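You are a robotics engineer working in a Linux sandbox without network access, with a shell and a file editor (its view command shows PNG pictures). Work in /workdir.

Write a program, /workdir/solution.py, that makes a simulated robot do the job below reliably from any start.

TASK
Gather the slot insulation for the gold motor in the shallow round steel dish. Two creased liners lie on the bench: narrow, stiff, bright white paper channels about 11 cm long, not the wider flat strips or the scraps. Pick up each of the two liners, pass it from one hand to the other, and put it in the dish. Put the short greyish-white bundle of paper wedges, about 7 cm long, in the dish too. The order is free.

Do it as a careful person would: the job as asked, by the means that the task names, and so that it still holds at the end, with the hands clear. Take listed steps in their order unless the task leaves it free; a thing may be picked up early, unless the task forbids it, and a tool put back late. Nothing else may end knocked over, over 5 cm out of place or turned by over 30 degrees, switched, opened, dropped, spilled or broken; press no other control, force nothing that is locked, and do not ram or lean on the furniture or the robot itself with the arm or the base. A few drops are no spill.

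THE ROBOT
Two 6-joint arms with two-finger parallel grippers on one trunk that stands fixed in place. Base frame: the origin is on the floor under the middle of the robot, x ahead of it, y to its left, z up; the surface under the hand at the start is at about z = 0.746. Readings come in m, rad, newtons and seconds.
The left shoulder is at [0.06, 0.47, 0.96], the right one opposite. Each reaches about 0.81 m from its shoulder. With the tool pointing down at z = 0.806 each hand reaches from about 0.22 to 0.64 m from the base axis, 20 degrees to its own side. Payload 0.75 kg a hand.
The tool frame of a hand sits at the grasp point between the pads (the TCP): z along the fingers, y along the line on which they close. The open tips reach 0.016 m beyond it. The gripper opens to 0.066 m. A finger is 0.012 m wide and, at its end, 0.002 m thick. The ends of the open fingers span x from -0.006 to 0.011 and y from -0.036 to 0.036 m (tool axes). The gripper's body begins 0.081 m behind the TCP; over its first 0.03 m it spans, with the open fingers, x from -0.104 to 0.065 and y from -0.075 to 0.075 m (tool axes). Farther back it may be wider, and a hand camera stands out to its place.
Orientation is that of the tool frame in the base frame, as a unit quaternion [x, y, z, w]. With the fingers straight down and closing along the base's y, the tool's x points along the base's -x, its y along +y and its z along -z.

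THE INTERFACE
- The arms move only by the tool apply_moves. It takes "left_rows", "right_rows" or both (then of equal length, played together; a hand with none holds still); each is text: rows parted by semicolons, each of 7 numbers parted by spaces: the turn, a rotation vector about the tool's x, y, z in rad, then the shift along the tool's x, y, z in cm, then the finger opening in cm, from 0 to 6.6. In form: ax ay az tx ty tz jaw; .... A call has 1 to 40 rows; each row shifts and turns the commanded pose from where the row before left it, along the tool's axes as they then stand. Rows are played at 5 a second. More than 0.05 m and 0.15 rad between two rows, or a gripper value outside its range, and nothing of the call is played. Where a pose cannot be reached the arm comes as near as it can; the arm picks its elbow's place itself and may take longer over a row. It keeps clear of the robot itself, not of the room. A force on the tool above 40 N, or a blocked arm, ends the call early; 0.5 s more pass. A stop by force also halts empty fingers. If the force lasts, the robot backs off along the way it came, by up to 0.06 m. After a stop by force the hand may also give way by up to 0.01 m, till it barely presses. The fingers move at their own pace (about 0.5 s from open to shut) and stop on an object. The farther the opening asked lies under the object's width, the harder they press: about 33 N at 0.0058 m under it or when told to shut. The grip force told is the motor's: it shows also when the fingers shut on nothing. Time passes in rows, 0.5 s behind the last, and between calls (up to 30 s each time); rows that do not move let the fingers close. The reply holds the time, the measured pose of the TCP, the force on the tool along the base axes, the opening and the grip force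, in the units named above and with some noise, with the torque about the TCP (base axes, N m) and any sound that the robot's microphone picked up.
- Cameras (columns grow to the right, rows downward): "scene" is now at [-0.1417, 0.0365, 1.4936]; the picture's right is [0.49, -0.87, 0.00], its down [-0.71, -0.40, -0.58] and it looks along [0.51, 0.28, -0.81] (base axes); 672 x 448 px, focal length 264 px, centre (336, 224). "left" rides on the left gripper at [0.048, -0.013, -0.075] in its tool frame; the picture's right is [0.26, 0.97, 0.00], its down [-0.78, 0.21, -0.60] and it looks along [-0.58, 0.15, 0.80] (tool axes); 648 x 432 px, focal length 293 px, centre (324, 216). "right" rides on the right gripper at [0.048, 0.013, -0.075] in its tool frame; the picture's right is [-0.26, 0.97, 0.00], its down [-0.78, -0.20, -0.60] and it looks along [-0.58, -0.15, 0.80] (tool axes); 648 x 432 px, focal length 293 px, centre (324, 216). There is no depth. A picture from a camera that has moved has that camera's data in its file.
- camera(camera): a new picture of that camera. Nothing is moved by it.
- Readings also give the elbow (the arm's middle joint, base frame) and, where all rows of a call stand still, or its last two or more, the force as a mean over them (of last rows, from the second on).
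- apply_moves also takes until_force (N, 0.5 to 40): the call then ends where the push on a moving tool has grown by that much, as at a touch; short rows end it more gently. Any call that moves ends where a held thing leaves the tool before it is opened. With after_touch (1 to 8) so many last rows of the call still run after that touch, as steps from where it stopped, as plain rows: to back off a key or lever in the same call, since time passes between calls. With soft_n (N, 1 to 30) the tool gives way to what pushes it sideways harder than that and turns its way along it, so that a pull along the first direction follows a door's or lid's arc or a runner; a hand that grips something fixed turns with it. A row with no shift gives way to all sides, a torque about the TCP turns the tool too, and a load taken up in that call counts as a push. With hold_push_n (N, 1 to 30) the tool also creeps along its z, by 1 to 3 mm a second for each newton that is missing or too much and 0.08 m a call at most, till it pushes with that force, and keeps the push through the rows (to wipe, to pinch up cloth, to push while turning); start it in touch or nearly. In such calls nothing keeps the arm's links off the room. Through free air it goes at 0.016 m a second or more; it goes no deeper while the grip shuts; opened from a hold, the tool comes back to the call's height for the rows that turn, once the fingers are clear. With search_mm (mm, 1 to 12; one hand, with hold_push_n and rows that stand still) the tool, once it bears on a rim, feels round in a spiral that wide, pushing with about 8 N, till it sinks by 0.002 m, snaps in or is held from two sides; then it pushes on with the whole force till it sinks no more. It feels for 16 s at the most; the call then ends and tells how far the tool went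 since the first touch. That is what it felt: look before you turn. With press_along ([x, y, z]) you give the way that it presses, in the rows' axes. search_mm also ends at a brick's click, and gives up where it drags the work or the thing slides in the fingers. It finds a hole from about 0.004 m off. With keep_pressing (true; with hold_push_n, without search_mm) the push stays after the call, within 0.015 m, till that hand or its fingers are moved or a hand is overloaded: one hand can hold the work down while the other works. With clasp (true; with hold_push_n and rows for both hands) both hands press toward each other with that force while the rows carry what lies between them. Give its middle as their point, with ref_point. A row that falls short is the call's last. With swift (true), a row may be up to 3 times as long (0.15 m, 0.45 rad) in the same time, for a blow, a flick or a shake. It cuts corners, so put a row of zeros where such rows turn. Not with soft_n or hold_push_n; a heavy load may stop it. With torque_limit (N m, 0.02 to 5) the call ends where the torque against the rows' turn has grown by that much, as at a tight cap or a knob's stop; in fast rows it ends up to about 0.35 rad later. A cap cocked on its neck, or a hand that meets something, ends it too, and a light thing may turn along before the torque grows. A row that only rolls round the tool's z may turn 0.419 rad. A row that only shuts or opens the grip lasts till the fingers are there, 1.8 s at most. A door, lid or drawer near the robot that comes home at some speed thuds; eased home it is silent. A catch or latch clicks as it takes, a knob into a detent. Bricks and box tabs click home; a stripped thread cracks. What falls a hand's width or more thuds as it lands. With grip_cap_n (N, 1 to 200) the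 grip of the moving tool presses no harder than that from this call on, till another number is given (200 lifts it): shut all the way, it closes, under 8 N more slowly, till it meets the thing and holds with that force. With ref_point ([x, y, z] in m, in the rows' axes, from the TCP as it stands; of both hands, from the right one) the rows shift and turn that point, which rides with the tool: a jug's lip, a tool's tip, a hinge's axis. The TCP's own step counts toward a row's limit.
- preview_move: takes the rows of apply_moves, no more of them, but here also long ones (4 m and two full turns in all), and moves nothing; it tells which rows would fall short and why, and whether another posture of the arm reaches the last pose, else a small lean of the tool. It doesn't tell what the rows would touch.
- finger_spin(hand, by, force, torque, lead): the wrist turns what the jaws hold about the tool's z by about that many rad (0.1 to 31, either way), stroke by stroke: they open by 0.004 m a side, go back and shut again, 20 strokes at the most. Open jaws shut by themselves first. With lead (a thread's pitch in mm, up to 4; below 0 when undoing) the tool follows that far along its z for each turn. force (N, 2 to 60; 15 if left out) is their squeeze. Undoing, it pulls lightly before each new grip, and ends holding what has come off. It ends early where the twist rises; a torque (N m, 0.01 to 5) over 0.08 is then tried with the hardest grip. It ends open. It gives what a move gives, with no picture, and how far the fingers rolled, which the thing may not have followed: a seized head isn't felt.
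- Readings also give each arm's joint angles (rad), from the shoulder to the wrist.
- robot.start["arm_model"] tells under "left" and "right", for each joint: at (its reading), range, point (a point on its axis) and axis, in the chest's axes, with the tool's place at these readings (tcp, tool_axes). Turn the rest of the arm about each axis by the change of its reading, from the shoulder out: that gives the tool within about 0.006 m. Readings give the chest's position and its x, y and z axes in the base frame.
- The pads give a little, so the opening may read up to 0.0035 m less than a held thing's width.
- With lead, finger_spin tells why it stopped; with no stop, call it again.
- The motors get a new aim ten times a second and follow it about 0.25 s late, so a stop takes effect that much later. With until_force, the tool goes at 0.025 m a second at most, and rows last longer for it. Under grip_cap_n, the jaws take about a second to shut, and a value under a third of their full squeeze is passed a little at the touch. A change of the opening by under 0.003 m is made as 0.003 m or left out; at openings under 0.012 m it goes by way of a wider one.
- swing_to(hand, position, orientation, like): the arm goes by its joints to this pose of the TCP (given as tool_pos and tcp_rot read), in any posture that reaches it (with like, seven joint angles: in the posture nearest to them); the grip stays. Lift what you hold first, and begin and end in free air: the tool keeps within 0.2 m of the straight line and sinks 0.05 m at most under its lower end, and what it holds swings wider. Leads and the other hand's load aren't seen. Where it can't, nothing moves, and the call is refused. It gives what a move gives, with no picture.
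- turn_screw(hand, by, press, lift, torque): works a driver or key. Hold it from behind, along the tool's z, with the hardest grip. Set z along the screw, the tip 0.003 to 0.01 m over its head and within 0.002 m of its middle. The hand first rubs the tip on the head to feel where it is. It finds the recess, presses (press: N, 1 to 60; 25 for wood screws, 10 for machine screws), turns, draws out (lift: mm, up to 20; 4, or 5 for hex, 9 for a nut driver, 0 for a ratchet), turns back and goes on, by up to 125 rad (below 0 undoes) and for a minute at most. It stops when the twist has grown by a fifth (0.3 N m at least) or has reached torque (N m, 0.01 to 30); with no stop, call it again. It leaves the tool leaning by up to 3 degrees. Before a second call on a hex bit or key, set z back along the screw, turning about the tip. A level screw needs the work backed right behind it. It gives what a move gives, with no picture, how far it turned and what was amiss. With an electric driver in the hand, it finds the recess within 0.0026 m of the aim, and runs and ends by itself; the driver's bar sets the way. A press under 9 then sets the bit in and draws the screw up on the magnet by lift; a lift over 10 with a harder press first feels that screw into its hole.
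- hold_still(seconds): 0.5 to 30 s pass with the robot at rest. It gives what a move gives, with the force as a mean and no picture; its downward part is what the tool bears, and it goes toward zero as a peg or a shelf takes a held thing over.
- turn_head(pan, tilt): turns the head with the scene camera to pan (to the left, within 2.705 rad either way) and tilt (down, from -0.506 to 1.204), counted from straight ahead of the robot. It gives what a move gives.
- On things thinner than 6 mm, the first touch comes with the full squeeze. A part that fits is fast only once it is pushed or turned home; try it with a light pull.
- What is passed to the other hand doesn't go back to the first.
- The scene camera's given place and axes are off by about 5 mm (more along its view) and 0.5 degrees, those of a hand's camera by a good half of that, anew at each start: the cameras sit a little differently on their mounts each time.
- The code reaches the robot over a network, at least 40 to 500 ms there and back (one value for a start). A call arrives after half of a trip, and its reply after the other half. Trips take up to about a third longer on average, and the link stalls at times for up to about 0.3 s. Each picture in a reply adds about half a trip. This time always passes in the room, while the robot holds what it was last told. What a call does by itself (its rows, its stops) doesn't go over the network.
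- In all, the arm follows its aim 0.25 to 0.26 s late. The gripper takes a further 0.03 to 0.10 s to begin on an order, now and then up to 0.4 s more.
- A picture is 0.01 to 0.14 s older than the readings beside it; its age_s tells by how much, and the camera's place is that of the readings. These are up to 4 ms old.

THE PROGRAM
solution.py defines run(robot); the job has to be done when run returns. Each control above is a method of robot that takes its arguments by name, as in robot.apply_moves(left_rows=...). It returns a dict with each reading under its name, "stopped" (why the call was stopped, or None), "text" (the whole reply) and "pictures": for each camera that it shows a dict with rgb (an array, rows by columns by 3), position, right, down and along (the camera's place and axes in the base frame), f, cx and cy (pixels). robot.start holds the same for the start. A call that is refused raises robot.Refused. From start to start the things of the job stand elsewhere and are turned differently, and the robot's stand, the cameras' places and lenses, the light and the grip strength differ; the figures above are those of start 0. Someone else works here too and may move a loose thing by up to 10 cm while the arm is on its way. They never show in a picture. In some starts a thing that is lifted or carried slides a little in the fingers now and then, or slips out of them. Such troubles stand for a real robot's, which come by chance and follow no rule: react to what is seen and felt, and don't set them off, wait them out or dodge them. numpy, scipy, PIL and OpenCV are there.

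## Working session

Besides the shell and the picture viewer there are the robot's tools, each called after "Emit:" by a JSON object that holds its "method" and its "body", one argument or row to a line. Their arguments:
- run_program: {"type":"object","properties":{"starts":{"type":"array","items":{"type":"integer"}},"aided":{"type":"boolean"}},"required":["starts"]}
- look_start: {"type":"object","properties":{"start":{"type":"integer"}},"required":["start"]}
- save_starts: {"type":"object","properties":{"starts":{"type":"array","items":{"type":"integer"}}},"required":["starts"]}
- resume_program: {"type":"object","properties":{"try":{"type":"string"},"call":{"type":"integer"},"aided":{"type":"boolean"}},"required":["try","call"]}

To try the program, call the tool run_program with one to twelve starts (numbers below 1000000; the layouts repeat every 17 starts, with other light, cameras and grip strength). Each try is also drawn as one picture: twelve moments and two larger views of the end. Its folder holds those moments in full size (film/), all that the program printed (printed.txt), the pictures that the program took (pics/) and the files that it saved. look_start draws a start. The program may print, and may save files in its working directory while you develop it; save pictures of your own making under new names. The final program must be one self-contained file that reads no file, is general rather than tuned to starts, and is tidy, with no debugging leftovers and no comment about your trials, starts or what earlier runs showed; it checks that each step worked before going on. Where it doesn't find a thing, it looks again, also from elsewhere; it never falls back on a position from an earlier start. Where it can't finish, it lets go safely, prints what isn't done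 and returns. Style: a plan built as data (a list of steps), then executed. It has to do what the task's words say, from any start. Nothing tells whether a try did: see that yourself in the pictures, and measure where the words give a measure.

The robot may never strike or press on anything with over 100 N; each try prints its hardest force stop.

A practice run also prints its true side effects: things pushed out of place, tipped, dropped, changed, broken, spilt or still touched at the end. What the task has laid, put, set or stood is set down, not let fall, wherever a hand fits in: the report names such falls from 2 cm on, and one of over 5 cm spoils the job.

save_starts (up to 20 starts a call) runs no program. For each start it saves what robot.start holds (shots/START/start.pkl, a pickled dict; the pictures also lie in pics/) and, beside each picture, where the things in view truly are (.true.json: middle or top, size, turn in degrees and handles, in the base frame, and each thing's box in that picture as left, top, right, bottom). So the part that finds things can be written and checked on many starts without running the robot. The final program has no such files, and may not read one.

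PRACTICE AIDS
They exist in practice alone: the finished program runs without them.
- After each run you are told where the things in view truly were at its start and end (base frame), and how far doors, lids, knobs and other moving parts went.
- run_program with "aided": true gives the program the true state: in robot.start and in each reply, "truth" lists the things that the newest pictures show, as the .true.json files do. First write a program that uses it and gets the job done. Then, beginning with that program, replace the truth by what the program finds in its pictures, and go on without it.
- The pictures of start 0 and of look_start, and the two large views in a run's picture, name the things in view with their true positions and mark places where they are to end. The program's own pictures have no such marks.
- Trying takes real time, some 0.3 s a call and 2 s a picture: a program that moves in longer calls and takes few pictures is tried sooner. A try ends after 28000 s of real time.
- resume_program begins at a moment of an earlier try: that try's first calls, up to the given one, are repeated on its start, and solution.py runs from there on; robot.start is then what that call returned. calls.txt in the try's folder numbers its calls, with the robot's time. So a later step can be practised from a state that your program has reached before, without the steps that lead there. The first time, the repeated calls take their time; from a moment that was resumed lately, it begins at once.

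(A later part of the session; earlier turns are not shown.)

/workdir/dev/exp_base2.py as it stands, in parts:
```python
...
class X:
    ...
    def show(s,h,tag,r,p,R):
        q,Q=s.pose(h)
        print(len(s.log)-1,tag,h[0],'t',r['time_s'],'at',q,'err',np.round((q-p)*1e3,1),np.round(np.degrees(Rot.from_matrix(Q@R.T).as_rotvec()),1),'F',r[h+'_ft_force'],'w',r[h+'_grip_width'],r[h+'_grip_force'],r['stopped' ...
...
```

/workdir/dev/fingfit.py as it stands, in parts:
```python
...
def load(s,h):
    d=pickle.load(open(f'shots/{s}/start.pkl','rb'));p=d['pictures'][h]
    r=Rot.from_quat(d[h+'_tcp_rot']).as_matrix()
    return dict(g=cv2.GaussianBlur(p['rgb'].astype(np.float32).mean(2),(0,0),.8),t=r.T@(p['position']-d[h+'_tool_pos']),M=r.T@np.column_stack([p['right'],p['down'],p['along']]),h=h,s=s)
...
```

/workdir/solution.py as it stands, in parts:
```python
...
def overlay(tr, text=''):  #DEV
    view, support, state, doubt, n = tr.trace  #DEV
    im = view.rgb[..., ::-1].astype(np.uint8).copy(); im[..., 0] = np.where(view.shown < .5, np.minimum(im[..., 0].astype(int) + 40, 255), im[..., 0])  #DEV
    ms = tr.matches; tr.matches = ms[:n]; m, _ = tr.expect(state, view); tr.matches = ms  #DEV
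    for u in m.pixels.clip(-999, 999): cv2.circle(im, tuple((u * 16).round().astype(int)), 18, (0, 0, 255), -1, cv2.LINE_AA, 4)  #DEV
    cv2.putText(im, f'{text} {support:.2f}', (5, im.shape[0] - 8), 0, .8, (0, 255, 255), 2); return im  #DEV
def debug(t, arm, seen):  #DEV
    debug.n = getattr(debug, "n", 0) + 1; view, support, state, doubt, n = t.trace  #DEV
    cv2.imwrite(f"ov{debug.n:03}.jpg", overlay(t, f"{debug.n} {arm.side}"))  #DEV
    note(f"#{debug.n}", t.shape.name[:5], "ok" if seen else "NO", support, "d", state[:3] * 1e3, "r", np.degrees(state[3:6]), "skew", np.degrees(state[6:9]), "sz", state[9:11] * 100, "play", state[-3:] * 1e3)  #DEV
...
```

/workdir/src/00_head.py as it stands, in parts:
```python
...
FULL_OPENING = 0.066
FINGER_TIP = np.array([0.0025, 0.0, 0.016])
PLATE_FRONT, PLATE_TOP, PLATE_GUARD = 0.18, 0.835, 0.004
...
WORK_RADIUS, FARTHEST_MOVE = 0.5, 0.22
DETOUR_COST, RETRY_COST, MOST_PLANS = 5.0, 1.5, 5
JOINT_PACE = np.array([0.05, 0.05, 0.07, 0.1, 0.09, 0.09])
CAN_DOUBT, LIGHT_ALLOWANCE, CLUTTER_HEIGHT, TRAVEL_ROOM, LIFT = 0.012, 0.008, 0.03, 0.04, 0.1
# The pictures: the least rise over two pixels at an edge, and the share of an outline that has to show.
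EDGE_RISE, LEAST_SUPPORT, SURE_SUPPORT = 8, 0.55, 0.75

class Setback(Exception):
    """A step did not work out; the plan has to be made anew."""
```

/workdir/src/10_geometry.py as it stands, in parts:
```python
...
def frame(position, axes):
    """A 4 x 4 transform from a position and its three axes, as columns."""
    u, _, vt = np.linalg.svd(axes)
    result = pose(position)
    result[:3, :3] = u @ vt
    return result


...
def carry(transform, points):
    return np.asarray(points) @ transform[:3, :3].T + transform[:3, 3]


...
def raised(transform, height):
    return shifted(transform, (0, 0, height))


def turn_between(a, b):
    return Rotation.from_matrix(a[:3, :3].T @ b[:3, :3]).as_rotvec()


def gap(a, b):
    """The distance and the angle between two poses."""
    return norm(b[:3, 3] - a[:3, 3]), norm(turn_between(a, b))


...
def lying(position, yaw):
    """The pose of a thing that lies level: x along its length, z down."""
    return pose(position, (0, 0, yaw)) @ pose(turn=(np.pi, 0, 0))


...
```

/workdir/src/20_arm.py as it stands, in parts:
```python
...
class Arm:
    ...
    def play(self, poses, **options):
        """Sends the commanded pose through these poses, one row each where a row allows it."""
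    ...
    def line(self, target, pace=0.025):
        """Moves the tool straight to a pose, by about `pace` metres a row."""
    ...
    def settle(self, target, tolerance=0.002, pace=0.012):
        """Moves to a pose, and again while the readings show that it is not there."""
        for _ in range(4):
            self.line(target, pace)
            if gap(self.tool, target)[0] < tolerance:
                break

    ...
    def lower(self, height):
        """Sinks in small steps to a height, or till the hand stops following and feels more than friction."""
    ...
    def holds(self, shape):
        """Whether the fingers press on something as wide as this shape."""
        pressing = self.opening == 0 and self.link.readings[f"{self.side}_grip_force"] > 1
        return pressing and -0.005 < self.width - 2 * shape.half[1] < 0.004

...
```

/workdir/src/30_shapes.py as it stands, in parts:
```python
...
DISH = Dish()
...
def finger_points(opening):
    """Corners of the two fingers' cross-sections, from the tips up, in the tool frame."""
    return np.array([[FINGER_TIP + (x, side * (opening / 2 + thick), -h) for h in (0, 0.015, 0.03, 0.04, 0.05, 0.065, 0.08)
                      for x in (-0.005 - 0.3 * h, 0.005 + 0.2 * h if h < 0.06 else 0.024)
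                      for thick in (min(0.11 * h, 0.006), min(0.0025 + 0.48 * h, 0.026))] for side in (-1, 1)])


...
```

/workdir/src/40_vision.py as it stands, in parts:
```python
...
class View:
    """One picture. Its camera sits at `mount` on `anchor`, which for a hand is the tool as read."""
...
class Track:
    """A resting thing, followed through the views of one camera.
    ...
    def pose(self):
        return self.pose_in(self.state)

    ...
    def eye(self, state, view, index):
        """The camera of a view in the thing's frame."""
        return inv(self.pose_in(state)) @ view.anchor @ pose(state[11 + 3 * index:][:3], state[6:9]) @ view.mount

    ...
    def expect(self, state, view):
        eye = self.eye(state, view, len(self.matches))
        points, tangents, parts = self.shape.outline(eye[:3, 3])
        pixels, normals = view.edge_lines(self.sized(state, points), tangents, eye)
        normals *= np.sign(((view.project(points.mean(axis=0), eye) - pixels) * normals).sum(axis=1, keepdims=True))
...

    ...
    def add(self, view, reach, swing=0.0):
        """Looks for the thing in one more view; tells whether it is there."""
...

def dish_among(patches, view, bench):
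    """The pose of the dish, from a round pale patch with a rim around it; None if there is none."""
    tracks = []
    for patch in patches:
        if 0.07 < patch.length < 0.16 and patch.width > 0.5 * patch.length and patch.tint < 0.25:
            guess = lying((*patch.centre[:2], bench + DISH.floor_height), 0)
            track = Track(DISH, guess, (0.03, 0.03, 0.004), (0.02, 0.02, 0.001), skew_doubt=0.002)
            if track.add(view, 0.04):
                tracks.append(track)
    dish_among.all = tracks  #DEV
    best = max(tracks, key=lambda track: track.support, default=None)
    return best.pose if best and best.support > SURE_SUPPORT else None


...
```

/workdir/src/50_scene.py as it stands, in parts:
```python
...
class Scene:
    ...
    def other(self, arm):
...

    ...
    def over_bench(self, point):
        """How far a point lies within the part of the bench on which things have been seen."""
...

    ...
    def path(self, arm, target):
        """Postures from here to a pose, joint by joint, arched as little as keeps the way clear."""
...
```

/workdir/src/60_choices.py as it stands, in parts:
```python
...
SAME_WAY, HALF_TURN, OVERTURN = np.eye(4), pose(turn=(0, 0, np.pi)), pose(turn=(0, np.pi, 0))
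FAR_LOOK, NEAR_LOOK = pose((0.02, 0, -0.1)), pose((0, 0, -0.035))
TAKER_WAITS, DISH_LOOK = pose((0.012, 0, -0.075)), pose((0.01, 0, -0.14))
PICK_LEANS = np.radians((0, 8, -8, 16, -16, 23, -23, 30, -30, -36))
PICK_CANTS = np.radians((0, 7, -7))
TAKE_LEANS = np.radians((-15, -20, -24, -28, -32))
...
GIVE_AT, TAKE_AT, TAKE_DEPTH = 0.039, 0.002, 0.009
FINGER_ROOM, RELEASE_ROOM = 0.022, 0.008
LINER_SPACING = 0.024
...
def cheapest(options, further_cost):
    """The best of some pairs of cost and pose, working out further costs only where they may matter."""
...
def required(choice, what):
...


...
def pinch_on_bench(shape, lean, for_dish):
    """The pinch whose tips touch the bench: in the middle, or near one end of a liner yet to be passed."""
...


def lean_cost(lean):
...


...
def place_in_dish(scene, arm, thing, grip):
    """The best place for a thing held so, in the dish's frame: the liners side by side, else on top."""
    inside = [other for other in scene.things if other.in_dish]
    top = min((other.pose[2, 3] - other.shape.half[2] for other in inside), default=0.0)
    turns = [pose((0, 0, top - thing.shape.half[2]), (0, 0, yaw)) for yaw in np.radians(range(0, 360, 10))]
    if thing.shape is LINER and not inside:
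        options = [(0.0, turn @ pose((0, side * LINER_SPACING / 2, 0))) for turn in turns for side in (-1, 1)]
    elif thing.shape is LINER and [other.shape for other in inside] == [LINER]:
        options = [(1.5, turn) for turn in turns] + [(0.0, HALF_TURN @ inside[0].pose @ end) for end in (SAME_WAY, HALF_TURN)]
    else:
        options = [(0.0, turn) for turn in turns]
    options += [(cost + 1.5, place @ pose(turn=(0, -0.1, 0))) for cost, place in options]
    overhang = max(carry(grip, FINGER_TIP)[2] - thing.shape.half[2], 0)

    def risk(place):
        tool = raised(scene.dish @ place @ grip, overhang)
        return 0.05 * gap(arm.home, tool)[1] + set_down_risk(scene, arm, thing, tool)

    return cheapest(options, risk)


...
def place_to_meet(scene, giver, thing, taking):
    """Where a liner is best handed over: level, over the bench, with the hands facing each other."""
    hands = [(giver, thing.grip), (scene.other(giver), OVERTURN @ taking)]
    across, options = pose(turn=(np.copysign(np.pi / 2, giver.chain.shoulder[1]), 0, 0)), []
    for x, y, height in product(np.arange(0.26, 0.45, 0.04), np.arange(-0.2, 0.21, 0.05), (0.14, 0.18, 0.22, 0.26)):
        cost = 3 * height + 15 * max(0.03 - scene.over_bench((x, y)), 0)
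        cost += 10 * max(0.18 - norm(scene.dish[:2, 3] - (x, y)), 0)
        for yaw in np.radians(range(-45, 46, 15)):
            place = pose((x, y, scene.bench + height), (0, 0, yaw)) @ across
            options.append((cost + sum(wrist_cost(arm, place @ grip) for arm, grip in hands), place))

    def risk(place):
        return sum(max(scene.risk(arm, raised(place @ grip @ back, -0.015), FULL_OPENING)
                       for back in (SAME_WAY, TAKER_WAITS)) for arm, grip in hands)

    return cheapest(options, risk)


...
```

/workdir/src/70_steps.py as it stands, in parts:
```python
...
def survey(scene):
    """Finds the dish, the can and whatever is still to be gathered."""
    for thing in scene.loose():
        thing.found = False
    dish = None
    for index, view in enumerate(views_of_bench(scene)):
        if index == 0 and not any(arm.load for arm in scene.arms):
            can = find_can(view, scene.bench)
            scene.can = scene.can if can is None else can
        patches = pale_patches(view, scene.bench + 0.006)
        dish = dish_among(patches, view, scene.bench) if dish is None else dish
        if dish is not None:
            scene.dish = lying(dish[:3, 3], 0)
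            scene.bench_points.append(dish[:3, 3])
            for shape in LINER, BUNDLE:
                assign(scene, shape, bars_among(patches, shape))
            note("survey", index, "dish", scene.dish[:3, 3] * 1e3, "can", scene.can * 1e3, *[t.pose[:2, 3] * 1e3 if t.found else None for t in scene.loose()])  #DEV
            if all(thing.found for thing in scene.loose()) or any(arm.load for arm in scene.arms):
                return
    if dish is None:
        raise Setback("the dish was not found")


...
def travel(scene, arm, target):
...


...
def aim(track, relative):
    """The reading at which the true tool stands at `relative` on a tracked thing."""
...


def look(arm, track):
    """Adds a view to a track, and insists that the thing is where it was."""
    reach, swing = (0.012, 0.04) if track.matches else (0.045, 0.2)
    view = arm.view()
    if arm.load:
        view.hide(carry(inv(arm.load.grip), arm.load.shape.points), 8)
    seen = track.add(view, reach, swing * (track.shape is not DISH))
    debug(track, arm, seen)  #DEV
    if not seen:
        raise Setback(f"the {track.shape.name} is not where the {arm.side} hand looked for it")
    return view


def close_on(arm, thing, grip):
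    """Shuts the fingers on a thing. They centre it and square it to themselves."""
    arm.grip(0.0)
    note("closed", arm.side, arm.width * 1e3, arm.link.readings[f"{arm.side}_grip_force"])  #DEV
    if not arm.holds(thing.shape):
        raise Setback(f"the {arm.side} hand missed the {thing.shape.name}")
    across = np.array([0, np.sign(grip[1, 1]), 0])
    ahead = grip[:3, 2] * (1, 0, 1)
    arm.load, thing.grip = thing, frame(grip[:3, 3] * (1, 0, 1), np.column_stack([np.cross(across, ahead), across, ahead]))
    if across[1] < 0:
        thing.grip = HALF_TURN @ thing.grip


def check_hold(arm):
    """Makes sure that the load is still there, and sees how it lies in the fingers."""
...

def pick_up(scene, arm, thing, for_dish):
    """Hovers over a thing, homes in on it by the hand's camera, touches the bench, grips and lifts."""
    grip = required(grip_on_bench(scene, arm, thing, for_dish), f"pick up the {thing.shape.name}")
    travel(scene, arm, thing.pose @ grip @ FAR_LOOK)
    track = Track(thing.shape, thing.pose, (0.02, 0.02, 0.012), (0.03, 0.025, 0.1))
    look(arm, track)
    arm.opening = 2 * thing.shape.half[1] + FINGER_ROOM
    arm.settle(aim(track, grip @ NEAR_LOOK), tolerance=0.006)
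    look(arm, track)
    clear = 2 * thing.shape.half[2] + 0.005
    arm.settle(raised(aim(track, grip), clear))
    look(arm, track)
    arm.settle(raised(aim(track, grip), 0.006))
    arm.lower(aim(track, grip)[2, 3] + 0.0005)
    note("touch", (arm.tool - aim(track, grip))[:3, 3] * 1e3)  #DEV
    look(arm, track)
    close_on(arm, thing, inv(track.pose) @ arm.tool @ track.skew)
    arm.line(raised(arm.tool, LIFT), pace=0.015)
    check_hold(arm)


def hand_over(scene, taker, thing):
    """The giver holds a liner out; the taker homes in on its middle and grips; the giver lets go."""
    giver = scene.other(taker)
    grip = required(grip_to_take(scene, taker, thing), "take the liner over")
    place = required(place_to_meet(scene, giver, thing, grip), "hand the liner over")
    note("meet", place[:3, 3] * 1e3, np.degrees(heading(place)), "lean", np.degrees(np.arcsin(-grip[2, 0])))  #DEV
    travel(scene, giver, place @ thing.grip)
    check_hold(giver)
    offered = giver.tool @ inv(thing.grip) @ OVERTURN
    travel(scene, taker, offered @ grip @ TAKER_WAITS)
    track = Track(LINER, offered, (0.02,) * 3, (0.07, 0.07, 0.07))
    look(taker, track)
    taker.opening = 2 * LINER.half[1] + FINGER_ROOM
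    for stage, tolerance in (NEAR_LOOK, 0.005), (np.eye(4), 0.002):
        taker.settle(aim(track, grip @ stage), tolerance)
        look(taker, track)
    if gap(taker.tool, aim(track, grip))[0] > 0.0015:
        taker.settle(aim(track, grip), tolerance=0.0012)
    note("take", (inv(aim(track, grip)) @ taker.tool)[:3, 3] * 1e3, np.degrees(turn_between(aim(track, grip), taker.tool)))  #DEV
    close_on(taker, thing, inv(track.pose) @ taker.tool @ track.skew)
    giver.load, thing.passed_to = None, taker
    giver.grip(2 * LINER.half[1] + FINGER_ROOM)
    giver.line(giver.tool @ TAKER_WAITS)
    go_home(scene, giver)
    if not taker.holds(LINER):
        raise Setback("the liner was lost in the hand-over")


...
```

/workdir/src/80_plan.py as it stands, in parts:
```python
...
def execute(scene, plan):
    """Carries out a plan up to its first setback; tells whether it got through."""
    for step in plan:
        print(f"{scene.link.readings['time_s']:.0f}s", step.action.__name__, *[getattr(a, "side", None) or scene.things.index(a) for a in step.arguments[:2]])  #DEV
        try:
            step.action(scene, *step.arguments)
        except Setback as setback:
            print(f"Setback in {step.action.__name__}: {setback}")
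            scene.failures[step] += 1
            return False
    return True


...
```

```bash
cd /workdir && cat > dev/ed.py <<'E'
def sub(f,a,b,n=1):
    s=open('/workdir/src/'+f).read(); assert a in s,(f,a); open('/workdir/src/'+f,'w').write(s.replace(a,b,n))
def func(f,name,new):
    import re
    s=open('/workdir/src/'+f).read(); m=re.search(rf'^(def|class) {name}\b.*?(?=^\S|\Z)',s,re.S|re.M); assert m,name
    open('/workdir/src/'+f,'w').write(s[:m.start()]+(new.strip('\n')+'\n\n\n' if new else '')+s[m.end():])
E
python3 - <<'E'
import sys; sys.path.insert(0,'dev')
from ed import *
sub('00_head.py','8, 0.55, 0.75','8, 0.55, 0.72')
func('40_vision.py','dish_among','''
def dish_among(patches, view, bench, known):
    """The pose of the dish: near where it was known to be, else at a round pale patch. None if it doesn't show."""
    if known is None:
        spots = [(patch.centre, 0.04) for patch in patches
                 if 0.07 < patch.length < 0.16 and patch.width > 0.5 * patch.length and patch.tint < 0.25]
    else:
        spots = [(known[:3, 3] + (x, y, 0), 0.05) for x, y in product((0, -0.08, 0.08), repeat=2)]
    best, best_support = None, SURE_SUPPORT
    for spot, reach in spots:
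        guess = lying((*spot[:2], bench + DISH.floor_height), 0)
        track = Track(DISH, guess, (0.03, 0.03, 0.004), (0.02, 0.02, 0.001), skew_doubt=0.002)
        if track.add(view, reach) and track.support > best_support:
            best, best_support = track.pose, track.support
    return best
''')
sub('70_steps.py','dish_among(patches, view, scene.bench)','dish_among(patches, view, scene.bench, scene.dish)')
sub('60_choices.py','''TAKER_WAITS, DISH_LOOK = pose((0.012, 0, -0.075)), pose((0.01, 0, -0.14))''','''TAKER_LOOK, DISH_LOOK = pose((0.032, 0, -0.07), (0, 0.26, 0)), pose((0.025, 0, -0.17))
BACK_OFF = pose((0, 0, -0.075))''')
sub('60_choices.py','(0, 7, -7)','(0, 6, -6, 12, -12)')
sub('60_choices.py','FINGER_ROOM, RELEASE_ROOM = 0.022, 0.008','PICK_ROOM, TAKE_ROOM, RELEASE_ROOM = 0.014, 0.022, 0.008')
func('60_choices.py','grip_on_bench','''
def overhang(shape, grip, opening):
    """How far the lowest corner of the fingers lies under a thing's underside."""
    return carry(grip, finger_points(opening))[..., 2].max() - shape.half[2]


def grip_on_bench(scene, arm, thing, for_dish, like=None, skew=SAME_WAY):
    """The best grip in which a hand can pick a thing up; with `like`, the best of those close to that one."""
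    width, options = 2 * thing.shape.half[1], []
    for lean in PICK_LEANS:
        square = pinch_on_bench(thing.shape, lean, for_dish)
        cost = lean_cost(lean) + (place_in_dish(scene, arm, thing, square).cost if for_dish else 0.0)
        options += [(cost + 10 * abs(cant), end @ pose(turn=(cant, 0, 0)) @ square)
                    for end in (SAME_WAY, HALF_TURN) for cant in PICK_CANTS]

    def risk(grip):
        tool = thing.pose @ grip @ inv(skew)
        stages = [(tool, width + PICK_ROOM), (raised(tool, LIFT), width)]
        stages += [(tool @ FAR_LOOK, FULL_OPENING)] * (like is None)
        return 0.1 * gap(arm.home, tool)[1] + max(scene.risk(arm, *stage, but=thing) for stage in stages)

    return cheapest([(cost, grip) for cost, grip in options if like is None or gap(like, grip)[1] < 0.3], risk)
''')
sub('60_choices.py','''    overhang = max(carry(grip, FINGER_TIP)[2] - thing.shape.half[2], 0)
''','''    clearance = max(overhang(thing.shape, grip, 0), 0)
''')
sub('60_choices.py','place @ grip, overhang)','place @ grip, clearance)')
sub('60_choices.py','hands = [(giver, thing.grip), (scene.other(giver), OVERTURN @ taking)]','hands = [(giver, thing.grip, BACK_OFF), (scene.other(giver), OVERTURN @ taking, TAKER_LOOK)]')
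sub('60_choices.py','for arm, grip in hands), place))','for arm, grip, _ in hands), place))')
sub('60_choices.py','''        return sum(max(scene.risk(arm, raised(place @ grip @ back, -0.015), FULL_OPENING)
                       for back in (SAME_WAY, TAKER_WAITS)) for arm, grip in hands)''','''        return sum(max(scene.risk(arm, raised(place @ grip @ stage, -0.015), FULL_OPENING)
                       for stage in (SAME_WAY, apart)) for arm, grip, apart in hands)''')
sub('60_choices.py','cost = 3 * height + 15 * max(0.03 - scene.over_bench((x, y)), 0)','cost = 3 * height + 15 * max(0.03 - scene.over_bench((x, y)), 0) + 10 * max(PLATE_FRONT + 0.14 - x, 0)')
func('70_steps.py','close_on','''
def take_hold(arm, thing, grip):
    """Notes how the shut fingers hold a thing: they have centred it and squared it to themselves."""
    note("closed", arm.side, arm.width * 1e3, arm.link.readings[f"{arm.side}_grip_force"])  #DEV
    if not arm.holds(thing.shape):
        raise Setback(f"the {arm.side} hand missed the {thing.shape.name}")
    across = np.array([0, np.sign(grip[1, 1]), 0])
    ahead = grip[:3, 2] * (1, 0, 1)
    arm.load, thing.grip = thing, frame(grip[:3, 3] * (1, 0, 1), np.column_stack([np.cross(across, ahead), across, ahead]))
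    if across[1] < 0:
        thing.grip = HALF_TURN @ thing.grip
''')
func('70_steps.py','pick_up','''
def pick_up(scene, arm, thing, for_dish):
    """Hovers over a thing, homes in on it by the hand's camera, touches the bench, grips and lifts."""
    shape, what = thing.shape, f"pick up the {thing.shape.name}"
    grip = required(grip_on_bench(scene, arm, thing, for_dish), what)
    travel(scene, arm, thing.pose @ grip @ FAR_LOOK)
    track = Track(shape, thing.pose, (0.02, 0.02, 0.012), (0.03, 0.025, 0.1))
    look(arm, track)
    arm.opening = 2 * shape.half[1] + PICK_ROOM
    arm.settle(aim(track, grip @ NEAR_LOOK), tolerance=0.006)
    look(arm, track)
    thing.pose = track.pose
    grip = required(grip_on_bench(scene, arm, thing, for_dish, grip, track.skew), what)
    down = pose((0, 0, -overhang(shape, grip, arm.opening))) @ grip
    arm.settle(raised(aim(track, down), 2 * shape.half[2] + 0.005))
    look(arm, track)
    arm.settle(raised(aim(track, down), 0.006))
    arm.lower(aim(track, down)[2, 3] + 0.001)
    note("touch", (arm.tool - aim(track, down))[:3, 3] * 1e3, "grip", np.degrees(turn_between(np.eye(4), grip)))  #DEV
    look(arm, track)
    arm.grip(0.0)
    for _ in range(5):
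        if arm.width > 2 * shape.half[1] + 0.002:
            arm.play([raised(arm.command, 0.002)] * 4)
    take_hold(arm, thing, inv(track.pose) @ arm.tool @ track.skew)
    arm.line(raised(arm.tool, LIFT), pace=0.015)
    check_hold(arm)
''')
sub('70_steps.py','offered @ grip @ TAKER_WAITS','offered @ grip @ TAKER_LOOK')
sub('70_steps.py','FINGER_ROOM','TAKE_ROOM',9)
sub('70_steps.py','    close_on(taker,','    taker.grip(0.0)\n    take_hold(taker,')
sub('70_steps.py','TAKER_WAITS','BACK_OFF',9)
sub('70_steps.py','    debug(track, arm, seen)  #DEV\n','',9)
sub('00_head.py','5.0, 1.5, 5','5.0, 1.5, 12')
sub('80_plan.py','        print(f"{scene.link','        note(f"{scene.link')
sub('80_plan.py','            scene.failures[step] += 1','            note("SETBACK", setback)  #DEV\n            scene.failures[step] += 1')
E
cat > dev/logwrap.py <<'E'


import pickle as _pickle, time as _time, sys as _sys, copy as _copy
_run = run; _adds = []; _log = []; _notes = []
def note(*a):
    with np.printoptions(precision=1, suppress=True, linewidth=200):
        _notes.append(f'{len(_log) - 1:3} ' + ' '.join(str(round(float(x), 2) if isinstance(x, (float, np.floating)) else x) for x in a))
def overlay(tr, text=''):
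    view, support, state, doubt, n = tr.trace
    im = view.rgb[..., ::-1].astype(np.uint8).copy(); im[..., 0] = np.where(view.shown < .5, np.minimum(im[..., 0].astype(int) + 40, 255), im[..., 0])
    ms = tr.matches; tr.matches = ms[:n]; m, _ = tr.expect(state, view); tr.matches = ms
    for u in m.pixels.clip(-999, 999): cv2.circle(im, tuple((u * 16).round().astype(int)), 18, (0, 0, 255), -1, cv2.LINE_AA, 4)
    cv2.putText(im, f'{text} {support:.2f}', (5, im.shape[0] - 8), 0, .8, (0, 255, 255), 2); return im
def describe(t, seen):
    view, support, state, doubt, n = t.trace
    return (t.shape.name[:5], "ok" if seen else "NO", support, "d", state[:3] * 1e3, "r", np.degrees(state[3:6]), "skew", np.degrees(state[6:9]), "sz", state[9:11] * 100, "play", state[-3:] * 1e3)
_vinit = View.__init__
def _vi(s, picture, arm=None, *a, **k):
    _vinit(s, picture, arm, *a, **k)
    s.meta = arm and dict(call=len(_log) - 1, side=arm.side, mount=arm.mount, mount_error=arm.mount_error, mount_support=arm.mount_support, width=arm.width, load=arm.load and (arm.load.shape.name, arm.load.grip))
View.__init__ = _vi
_tadd = Track.add
def _ta(t, view, *a, **k):
    first = not hasattr(t, 'number')
    if first: t.number = len(_adds); t.doubt0 = t.doubt.copy()
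    seen = _tadd(t, view, *a, **k)
    callers = [_sys._getframe(i).f_code.co_name for i in (1, 2, 3)]
    if view.meta and 'dish_among' not in callers:
        _adds.append(dict(track=t.number, shape=t.shape.name, guess=t.guess, doubt=t.doubt0, args=(a, k), callers=callers, seen=seen, state=t.trace[2], support=t.trace[1], **view.meta))
        cv2.imwrite(f"ov{len(_adds):03}.jpg", overlay(t, f"{len(_adds)} {view.meta['side']}"))
        note(f"#{len(_adds)}", *describe(t, seen))
    return seen
Track.add = _ta
class _Logged:
    def __init__(s, robot):
        s._r = robot; s.Refused = robot.Refused; s.start = robot.start; _log.append(('start', {}, robot.start))
    def __getattr__(s, name):
        def call(**k):
            try: r = getattr(s._r, name)(**k)
            except s.Refused as e:
                _log.append((name, k, str(e))); raise
            _log.append((name, k, r)); return r
        return call
def run(robot):
    del _adds[:], _log[:], _notes[:]
    try: _run(_Logged(robot))
    finally:
        _pickle.dump(_log, open('log.pkl', 'wb')); _pickle.dump(_adds, open('adds.pkl', 'wb')); open('notes.txt', 'w').write('\n'.join(_notes) + '\n')
E
dev/build.sh; cat dev/t_plan2.py; timeout 550 python3 dev/t_plan2.py 2>&1 | tail -40 | cut -c1-200; df -h /workdir | tail -1; du -sh runs/007_start0
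```

```text
from t_plan import *
def setarm(a,T):
    R=a.link.readings;R[a.side+'_tool_pos']=T[:3,3];R[a.side+'_tcp_rot']=Rotation.from_matrix(T[:3,:3]).as_quat();p=a.chain.solve(T);R[a.side+'_joint angles']=[0]*5+[p[4],0];R[a.side+'_grip_width']=a.opening;return p
def go(sc,a,T):
    try: n=len(sc.path(a,T));r=f'{sc.arch:.2f}/{n}'
    except Setback as e: r='FAIL'
    setarm(a,T);return r
for s in map(int,sys.argv[1:]) if sys.argv[1:] else range(17):
    sc=mk(s);t0=time.time();o=[]
    for st in make_plan(sc):
        a=st.arguments[0];n=st.action.__name__
        if n=='go_home': a.opening=.066;o.append('home '+go(sc,a,a.home));continue
        th=st.arguments[1]
        if n=='pick_up':
            c=grip_on_bench(sc,a,th,st.arguments[2]);g=c.pose;o.append(f'\n   pick {a.side[0]} {c.cost:.1f} lean {lean(g)} '+go(sc,a,th.pose@g@FAR_LOOK));a.opening=.02;setarm(a,raised(th.pose@g,.1));a.load=th;th.grip=g if g[1,1]>0 else HALF_TURN@g
        if n=='hand_over':
            gv=sc.other(a);g=grip_to_take(sc,a,th).pose;c=place_to_meet(sc,gv,th,g);P=c.pose
            o.append(f'meet {c.cost:.1f} {(P[:3,3]*1e3).round()} {np.degrees(heading(P)):.0f} '+go(sc,gv,P@th.grip)+' '+go(sc,a,P@OVERTURN@g@TAKER_WAITS));a.opening=.015;setarm(a,P@OVERTURN@g);gv.load=None;a.load=th;th.grip=g;gv.opening=.066;setarm(gv,gv.tool@TAKER_WAITS);o.append(go(sc,gv,gv.home))
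        if n=='put_in_dish':
            c=place_in_dish(sc,a,th,th.grip);o.append(f'put {a.side[0]} {c.cost:.1f} z{c.pose[2,3]*1e3:.0f} '+go(sc,a,sc.dish@c.pose@th.grip@DISH_LOOK));setarm(a,raised(sc.dish@c.pose@th.grip,.1));th.in_dish=True;th.pose=c.pose;a.load=None
        if n=='lay_nearer':
            c=place_on_bench(sc,a,th);o.append(f'LAY {c.cost:.1f} {(c.pose[:2,3]*1e3).round()} {np.degrees(heading(c.pose)):.0f} '+go(sc,a,raised(c.pose@th.grip,.1)));th.pose=c.pose;a.load=None
    print(s,round(time.time()-t0),'s',*o,flush=True)
Traceback (most recent call last):
  File "/workdir/dev/t_plan2.py", line 18, in <module>
    o.append(f'meet {c.cost:.1f} {(P[:3,3]*1e3).round()} {np.degrees(heading(P)):.0f} '+go(sc,gv,P@th.grip)+' '+go(sc,a,P@OVERTURN@g@TAKER_WAITS));a.opening=.015;setarm(a,P@OVERTURN@g);gv.load=None;a.
                                                                                                                                     ^^^^^^^^^^^
NameError: name 'TAKER_WAITS' is not defined
/dev/vda        252G  1.8G   80G   3% /
86M	runs/007_start0
```

```bash
cd /workdir && sed -i 's/g@TAKER_WAITS/g@TAKER_LOOK/; s/gv.tool@TAKER_WAITS/gv.tool@BACK_OFF/' dev/t_plan2.py && timeout 570 python3 dev/t_plan2.py 2>&1 | cut -c1-170 | sed 's/0\.00\///g'
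```

```text
0 8 s 
   pick r 2.6 lean 0 24 meet 1.2 [340. -50. 926.] -15 0.16/33 35 0.24/43 put l 0.6 z-4 23 home 21 
   pick l 0.2 lean 0 24 LAY 0.6 [315.  50.] 90 30 home 22 
   pick r 0.8 lean -8 0.08/26 meet 1.5 [ 340.  -50. 1006.] -15 0.08/31 34 0.08/38 put l 0.7 z-4 22 home 21 
   pick r 0.7 lean 8 0.16/34 LAY 0.7 [315. -25.] 90 56 home 0.08/34 
   pick l 1.4 lean -16 22 put l 0.6 z-14 10 home 22
1 3 s 
   pick l 0.5 lean 0 19 meet 1.1 [340.  -0. 962.] 15 27 0.08/37 34 put r 1.7 z-4 21 home 0.08/27 
   pick l 2.0 lean 0 26 meet 1.1 [340.  -0. 962.] 15 30 0.08/37 34 put r 1.7 z-4 20 home 0.08/28 
   pick r 2.4 lean -30 22 put r 1.3 z-14 17 home 24
2 7 s 
   pick r 0.2 lean 0 21 meet 1.2 [380.  -0. 937.] -15 31 35 0.16/40 put l 1.4 z-4 22 home 24 
   pick l 0.2 lean 0 19 LAY 0.7 [365.  50.] 75 29 home 20 
   pick r 0.8 lean -16 22 meet 1.3 [380.  -0. 977.] -45 24 21 32 put l 1.4 z-4 25 home 24 
   pick r 0.9 lean 16 0.08/31 LAY 0.8 [365.   0.] 90 55 home 29 
   pick l 2.4 lean -30 18 put l 1.0 z-14 12 home 24
3 7 s 
   pick r 1.3 lean -16 28 meet 1.4 [340.  50. 937.] -30 29 19 0.16/40 put l 0.6 z-4 27 home 21 
   pick l 0.1 lean 0 13 LAY 0.6 [340.  50.] 75 12 home 21 
   pick r 0.7 lean -16 23 meet 1.4 [340.  50. 937.] -30 24 19 0.16/40 put l 0.7 z-4 27 home 21 
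   pick r 0.8 lean 8 0.16/34 LAY 0.9 [340.   0.] 90 56 home 31 
   pick l 1.3 lean -16 21 put l 0.5 z-14 12 home 22
4 3 s 
   pick r 1.0 lean -16 26 meet 1.6 [ 300.   50. 1001.] -15 28 34 33 put l 1.2 z-4 20 home 23 
   pick l 3.3 lean 0 20 meet 1.4 [300.  50. 921.] 15 25 0.08/37 32 put r 2.4 z-11 22 home 0.08/26 
   pick r 1.9 lean -30 22 put r 0.8 z-22 18 home 0.08/26
5 2 s 
   pick l 1.3 lean -8 25 meet 1.4 [380. -50. 980.] 15 29 35 33 put r 3.1 z-4 28 home 28 
   pick l 2.1 lean -30 28 meet 1.5 [380. -50. 940.] 45 23 21 33 put r 3.6 z-4 32 home 28 
   pick r 3.7 lean -36 17 put r 2.1 z-14 12 home 26
6 6 s 
   pick r 1.7 lean -16 28 meet 1.5 [380.  -0. 935.] -15 30 35 0.08/38 put l 1.0 z-4 23 home 23 
   pick l 0.1 lean 0 21 LAY 0.6 [340.  50.] 75 18 home 21 
   pick r 0.7 lean -16 23 meet 1.5 [380.  -0. 935.] -15 26 35 0.08/38 put l 1.0 z-4 23 home 23 
   pick r 1.0 lean 16 28 LAY 0.9 [340.  25.] 90 56 home 30 
   pick l 1.7 lean -23 19 put l 0.8 z-14 12 home 23
7 5 s 
   pick l 3.3 lean -8 28 meet 2.1 [ 340. -150.  961.] 15 24 17 29 put r 0.3 z-4 27 home 16 
   pick r 1.8 lean 30 16 LAY 1.1 [ 315. -100.] 105 20 home 21 
   pick l 1.2 lean -16 25 meet 2.1 [ 300. -150. 1001.] 15 23 18 31 put r 0.3 z-4 27 home 17 
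   pick r 3.0 lean -8 27 put r 0.2 z-14 33 home 16
8 2 s 
   pick l 0.1 lean 0 22 meet 1.2 [380.  50. 972.] 15 26 0.08/36 34 put r 2.1 z-4 27 home 0.16/32 
   pick l 0.4 lean -8 24 meet 1.3 [380.  50. 972.] 30 28 35 34 put r 2.2 z-4 32 home 0.16/32 
   pick r 3.2 lean -30 20 put r 1.8 z-14 15 home 0.16/32
9 4 s 
   pick l 0.1 lean 0 15 meet 1.9 [300.  50. 966.] 15 26 0.08/37 35 put r 1.0 z-4 21 home 0.16/29 
   pick r 0.7 lean -8 22 meet 1.9 [ 260.   -0. 1006.] -15 27 34 0.08/36 put l 2.0 z-11 23 home 21 
   pick r 1.7 lean -23 22 put r 0.7 z-22 14 home 0.08/26
10 2 s 
   pick l 0.2 lean 0 17 meet 1.2 [380.  -0. 923.] 15 26 0.16/41 34 put r 2.3 z-4 20 home 0.08/29 
   pick l 0.9 lean -16 26 meet 1.4 [380.  -0. 923.] 15 27 0.16/41 35 put r 2.6 z-4 21 home 0.08/30 
   pick r 3.1 lean -36 25 put r 1.6 z-14 21 home 0.08/28
11 2 s 
   pick l 0.3 lean -8 23 meet 1.2 [380.  -0. 933.] 15 26 0.08/38 34 put r 1.9 z-4 20 home 0.16/32 
   pick l 1.1 lean -16 22 meet 1.3 [380.  -0. 973.] 45 31 21 33 put r 2.1 z-4 25 home 0.08/29 
   pick r 2.9 lean -30 18 put r 1.7 z-14 16 home 0.08/29
12 3 s 
   pick l 0.5 lean 0 23 meet 1.3 [340.  -0. 962.] 15 26 0.08/38 34 put r 1.3 z-4 22 home 0.08/27 
   pick l 1.5 lean -16 23 meet 1.5 [340.  -0. 962.] 45 26 21 33 put r 1.4 z-4 26 home 0.08/27 
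   pick r 2.2 lean -30 19 put r 1.0 z-14 13 home 0.08/26
13 3 s 
   pick r 0.6 lean -8 21 meet 1.9 [380. -50. 974.] -15 0.08/31 34 0.16/41 put l 0.8 z-4 21 home 22 
   pick l 0.2 lean 0 14 meet 1.7 [340.  -0. 974.] 15 25 0.08/37 33 put r 3.0 z-11 23 home 0.08/28 
   pick r 2.7 lean -30 22 put r 1.5 z-22 15 home 0.08/29
14 3 s 
   pick r 1.2 lean -8 23 meet 1.2 [340.  -0. 967.] -15 29 34 0.08/37 put l 1.5 z-4 19 home 24 
   pick r 3.5 lean -30 28 meet 1.5 [340.  50. 927.] -45 25 21 0.16/40 put l 1.7 z-4 24 home 25 
   pick r 5.5 lean -36 23 put r 3.7 z-14 20 home 0.08/31
15 3 s 
   pick l 0.1 lean 0 17 meet 1.6 [340.  -0. 960.] 15 25 0.08/37 34 put r 1.6 z-4 19 home 0.08/27 
   pick r 0.5 lean -8 18 meet 1.7 [340.  -0. 960.] -15 26 34 0.08/37 put l 2.6 z-11 25 home 24 
   pick r 2.3 lean -30 20 put r 1.1 z-22 16 home 0.08/27
16 3 s 
   pick l 0.2 lean 0 15 meet 1.6 [300. 100. 963.] 15 27 32 36 put r 1.7 z-4 17 home 0.08/28 
   pick r 1.3 lean -8 23 meet 1.8 [ 300.  100. 1003.] -15 26 35 31 put l 2.0 z-11 21 home 21 
   pick r 2.6 lean -30 21 put r 1.2 z-22 14 home 24
```

Emit:
{"method": "run_program", "body": {
  "starts": [2,3,7,9,13,14],
  "aided": true
}}

```text
start 2: the program ran to its end; ended at 314 s after 175 calls; force stops 0; side effects: none; picture: runs/009_start2/film.png
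truly, at the start (base frame, m): creased slot liner middle [0.396, 0.18, 0.761], turned -52.0 degrees; steel parts dish middle [0.577, 0.087, 0.778], turned 102.0 degrees; creased slot liner middle [0.376, -0.127, 0.761], turned 63.0 degrees; short wedge bundle middle [0.477, -0.143, 0.764], turned 90.0 degrees; open varnish can middle [0.621, -0.25, 0.842], turned 110.0 degrees
truly, at the end (base frame, m): creased slot liner middle [0.572, 0.073, 0.774], turned -120.0 degrees; steel parts dish middle [0.577, 0.087, 0.778], turned 102.0 degrees; creased slot liner middle [0.583, 0.095, 0.774], turned 60.0 degrees; short wedge bundle middle [0.577, 0.086, 0.786], turned -129.0 degrees; flat liner blank middle [0.493, -0.508, 0.758], its own corners [[0.512, -0.452, 0.757], [0.478, -0.451, 0.757], [0.474, -0.563, 0.757], [0.508, -0.564, 0.757]], 100% lying open; flat liner blank middle [0.492, -0.643, 0.758], its own corners [[0.507, -0.586, 0.757], [0.473, -0.588, 0.757], [0.478, -0.699, 0.757], [0.512, -0.698, 0.757]], 100% lying open; wooden tamping stick middle [0.605, -0.505, 0.764], turned 74.0 degrees; white wire offcut middle [0.596, -0.37, 0.759], turned 90.0 degrees; open varnish can middle [0.621, -0.25, 0.842], turned 110.0 degrees
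Both liners and the wedge bundle are in the dish.

start 3: the program ran to its end; ended at 360 s after 204 calls; force stops 0; side effects: none; picture: runs/009_start3/film.png
truly, at the start (base frame, m): creased slot liner middle [0.357, 0.262, 0.761], turned -147.0 degrees; steel parts dish middle [0.52, 0.125, 0.778], turned -10.0 degrees; creased slot liner middle [0.352, 0.055, 0.761], turned -82.0 degrees; short wedge bundle middle [0.42, -0.115, 0.764], turned 89.0 degrees; open varnish can middle [0.563, -0.225, 0.842], turned 109.0 degrees; paper scrap middle [0.583, -0.033, 0.758], turned 89.0 degrees; paper offcut middle [0.603, -0.005, 0.758], its own corners [[0.589, 0.001, 0.758], [0.591, -0.015, 0.758], [0.617, -0.012, 0.758], [0.615, 0.004, 0.758]], 100% lying open; red wire offcut middle [0.633, -0.086, 0.759], turned 89.0 degrees; paper scrap middle [0.539, 0.44, 0.759], turned 89.0 degrees; white wire offcut middle [0.535, -0.345, 0.759], turned 89.0 degrees; flat steel bar middle [0.595, -0.328, 0.763], turned 143.0 degrees
truly, at the end (base frame, m): creased slot liner middle [0.517, 0.114, 0.774], turned 69.0 degrees; steel parts dish middle [0.52, 0.125, 0.778], turned -10.0 degrees; creased slot liner middle [0.525, 0.139, 0.774], turned -110.0 degrees; short wedge bundle middle [0.513, 0.115, 0.785], turned -136.0 degrees; flat liner blank middle [0.429, -0.48, 0.758], its own corners [[0.449, -0.425, 0.758], [0.415, -0.423, 0.758], [0.409, -0.535, 0.758], [0.443, -0.537, 0.758]], 100% lying open; flat liner blank middle [0.426, -0.615, 0.758], its own corners [[0.442, -0.558, 0.758], [0.408, -0.559, 0.758], [0.411, -0.671, 0.758], [0.445, -0.67, 0.758]], 100% lying open; wooden tamping stick middle [0.541, -0.479, 0.764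], turned 73.0 degrees; white wire offcut middle [0.535, -0.345, 0.759], turned 89.0 degrees; open varnish can middle [0.563, -0.225, 0.842], turned 109.0 degrees; flux tin lid middle [0.656, -0.59, 0.812], turned -111.0 degrees; flat steel bar middle [0.595, -0.328, 0.763], turned 143.0 degrees
Both liners and the wedge bundle are in the dish.

start 7: the program ran to its end; ended at 301 s after 182 calls; force stops 0; side effects: none; picture: runs/009_start7/film.png
truly, at the start (base frame, m): creased slot liner middle [0.32, -0.091, 0.745], turned -97.0 degrees; steel parts dish middle [0.505, -0.304, 0.762], turned 118.0 degrees; creased slot liner middle [0.25, -0.297, 0.745], turned -60.0 degrees; short wedge bundle middle [0.262, -0.417, 0.748], turned 48.0 degrees; open varnish can middle [0.296, -0.594, 0.827], turned 68.0 degrees; paper scrap middle [0.438, -0.463, 0.742], turned 48.0 degrees; paper offcut middle [0.471, -0.455, 0.742], its own corners [[0.465, -0.442, 0.742], [0.456, -0.455, 0.742], [0.477, -0.469, 0.742], [0.486, -0.456, 0.742]], 100% lying open; red wire offcut middle [0.44, -0.536, 0.743], turned 48.0 degrees; flat steel bar middle [0.252, -0.693, 0.747], turned 101.0 degrees
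truly, at the end (base frame, m): creased slot liner middle [0.502, -0.316, 0.758], turned -91.0 degrees; steel parts dish middle [0.505, -0.304, 0.762], turned 118.0 degrees; creased slot liner middle [0.505, -0.291, 0.758], turned -89.0 degrees; short wedge bundle middle [0.518, -0.304, 0.77], turned -89.0 degrees; open varnish can middle [0.296, -0.594, 0.827], turned 68.0 degrees; paper scrap middle [0.438, -0.463, 0.742], turned 48.0 degrees; red wire offcut middle [0.44, -0.536, 0.743], turned 48.0 degrees; paper offcut middle [0.471, -0.455, 0.742], its own corners [[0.465, -0.442, 0.742], [0.456, -0.455, 0.742], [0.477, -0.469, 0.742], [0.486, -0.456, 0.742]], 100% lying open; flat steel bar middle [0.252, -0.693, 0.747], turned 101.0 degrees; white wire offcut middle [0.197, -0.666, 0.743], turned 48.0 degrees; cotton tape bobbin middle [0.333, -0.786, 0.778], turned 7.0 degrees
Both liners and the wedge bundle are in the dish.

start 9: the program ran to its end; ended at 254 s after 142 calls; force stops 0; side effects: none; picture: runs/009_start9/film.png
truly, at the start (base frame, m): creased slot liner middle [0.423, 0.225, 0.75], turned -116.0 degrees; steel parts dish middle [0.43, 0.014, 0.767], turned 16.0 degrees; creased slot liner middle [0.26, -0.029, 0.75], turned 60.0 degrees; short wedge bundle middle [0.422, -0.137, 0.753], turned 89.0 degrees; open varnish can middle [0.564, -0.247, 0.832], turned 109.0 degrees; paper scrap middle [0.585, -0.056, 0.747], turned 89.0 degrees
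truly, at the end (base frame, m): creased slot liner middle [0.439, 0.008, 0.763], turned -48.0 degrees; steel parts dish middle [0.43, 0.014, 0.767], turned 16.0 degrees; creased slot liner middle [0.434, 0.018, 0.77], turned -142.0 degrees; short wedge bundle middle [0.422, 0.008, 0.779], turned 142.0 degrees; flat liner blank middle [0.431, -0.502, 0.747], its own corners [[0.451, -0.448, 0.747], [0.417, -0.446, 0.747], [0.411, -0.557, 0.747], [0.445, -0.559, 0.747]], 100% lying open; flat liner blank middle [0.428, -0.637, 0.747], its own corners [[0.443, -0.581, 0.747], [0.409, -0.582, 0.747], [0.413, -0.694, 0.747], [0.447, -0.693, 0.747]], 100% lying open; wooden tamping stick middle [0.543, -0.502, 0.753], turned 73.0 degrees; white wire offcut middle [0.537, -0.367, 0.748], turned 89.0 degrees; open varnish can middle [0.564, -0.247, 0.832], turned 109.0 degrees; flat steel bar middle [0.597, -0.351, 0.752], turned 143.0 degrees
Both liners and the wedge bundle are in the dish.

start 13: the program ran to its end; ended at 279 s after 176 calls; force stops 0; side effects: none; picture: runs/009_start13/film.png
truly, at the start (base frame, m): creased slot liner middle [0.407, 0.206, 0.758], turned -151.0 degrees; steel parts dish middle [0.482, 0.043, 0.775], turned 169.0 degrees; creased slot liner middle [0.335, 0.02, 0.758], turned -174.0 degrees; short wedge bundle middle [0.45, -0.131, 0.761], turned 96.0 degrees; open varnish can middle [0.605, -0.223, 0.839], turned 116.0 degrees; paper scrap middle [0.602, -0.03, 0.755], turned 96.0 degrees; paper offcut middle [0.619, 0.0, 0.754], its own corners [[0.604, 0.004, 0.754], [0.608, -0.011, 0.754], [0.633, -0.005, 0.754], [0.629, 0.01, 0.754]], 100% lying open; red wire offcut middle [0.658, -0.077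, 0.756], turned 96.0 degrees; white wire offcut middle [0.592, -0.345, 0.755], turned 96.0 degrees; flat steel bar middle [0.649, -0.322, 0.759], turned 149.0 degrees
truly, at the end (base frame, m): creased slot liner middle [0.479, 0.043, 0.777], turned -70.0 degrees; steel parts dish middle [0.482, 0.043, 0.775], turned 169.0 degrees; creased slot liner middle [0.488, 0.047, 0.771], turned 48.0 degrees; short wedge bundle middle [0.486, 0.049, 0.788], turned 138.0 degrees; flat liner blank middle [0.502, -0.492, 0.755], its own corners [[0.516, -0.435, 0.754], [0.482, -0.437, 0.754], [0.489, -0.549, 0.754], [0.523, -0.547, 0.754]], 100% lying open; flat liner blank middle [0.515, -0.627, 0.755], its own corners [[0.524, -0.569, 0.754], [0.49, -0.574, 0.754], [0.507, -0.684, 0.754], [0.541, -0.679, 0.754]], 100% lying open; wooden tamping stick middle [0.614, -0.478, 0.761], turned 80.0 degrees; white wire offcut middle [0.592, -0.345, 0.755], turned 96.0 degrees
Both liners and the wedge bundle are in the dish.

start 14: the program ran to its end; ended at 370 s after 203 calls; force stops 0; side effects: none; picture: runs/009_start14/film.png
truly, at the start (base frame, m): creased slot liner middle [0.353, 0.166, 0.751], turned 133.0 degrees; steel parts dish middle [0.543, 0.04, 0.768], turned 87.0 degrees; creased slot liner middle [0.256, 0.035, 0.751], turned -124.0 degrees; short wedge bundle middle [0.473, -0.116, 0.754], turned 88.0 degrees; open varnish can middle [0.614, -0.228, 0.832], turned 108.0 degrees; white wire offcut middle [0.586, -0.348, 0.749], turned 88.0 degrees; paper scrap middle [0.637, -0.037, 0.748], turned 88.0 degrees; red wire offcut middle [0.686, -0.09, 0.749], turned 88.0 degrees; flat steel bar middle [0.646, -0.332,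 0.753], turned 142.0 degrees; flat liner blank middle [0.478, -0.481, 0.748], its own corners [[0.498, -0.427, 0.747], [0.465, -0.424, 0.747], [0.457, -0.536, 0.747], [0.491, -0.538, 0.748]], 100% lying open; paper scrap middle [0.599, 0.437, 0.748], turned 88.0 degrees; wooden tamping stick middle [0.59, -0.482, 0.754], turned 73.0 degrees
truly, at the end (base frame, m): creased slot liner middle [0.533, 0.03, 0.764], turned 49.0 degrees; steel parts dish middle [0.543, 0.04, 0.768], turned 87.0 degrees; creased slot liner middle [0.547, 0.051, 0.764], turned 58.0 degrees; short wedge bundle middle [0.543, 0.044, 0.776], turned 140.0 degrees; flat liner blank middle [0.478, -0.481, 0.748], its own corners [[0.498, -0.427, 0.747], [0.465, -0.424, 0.747], [0.457, -0.536, 0.747], [0.491, -0.538, 0.748]], 100% lying open; flat liner blank middle [0.473, -0.616, 0.748], its own corners [[0.489, -0.56, 0.747], [0.455, -0.561, 0.747], [0.457, -0.673, 0.747], [0.491, -0.672, 0.747]], 100% lying open; wooden tamping stick middle [0.59, -0.482, 0.754], turned 73.0 degrees; white wire offcut middle [0.586, -0.348, 0.749], turned 88.0 degrees
Setback in hand_over: the liner is not where the left hand looked for it
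Setback in hand_over: the liner is not where the left hand looked for it
Setback in pick_up: the left hand missed the liner
Both liners and the wedge bundle are in the dish.
```

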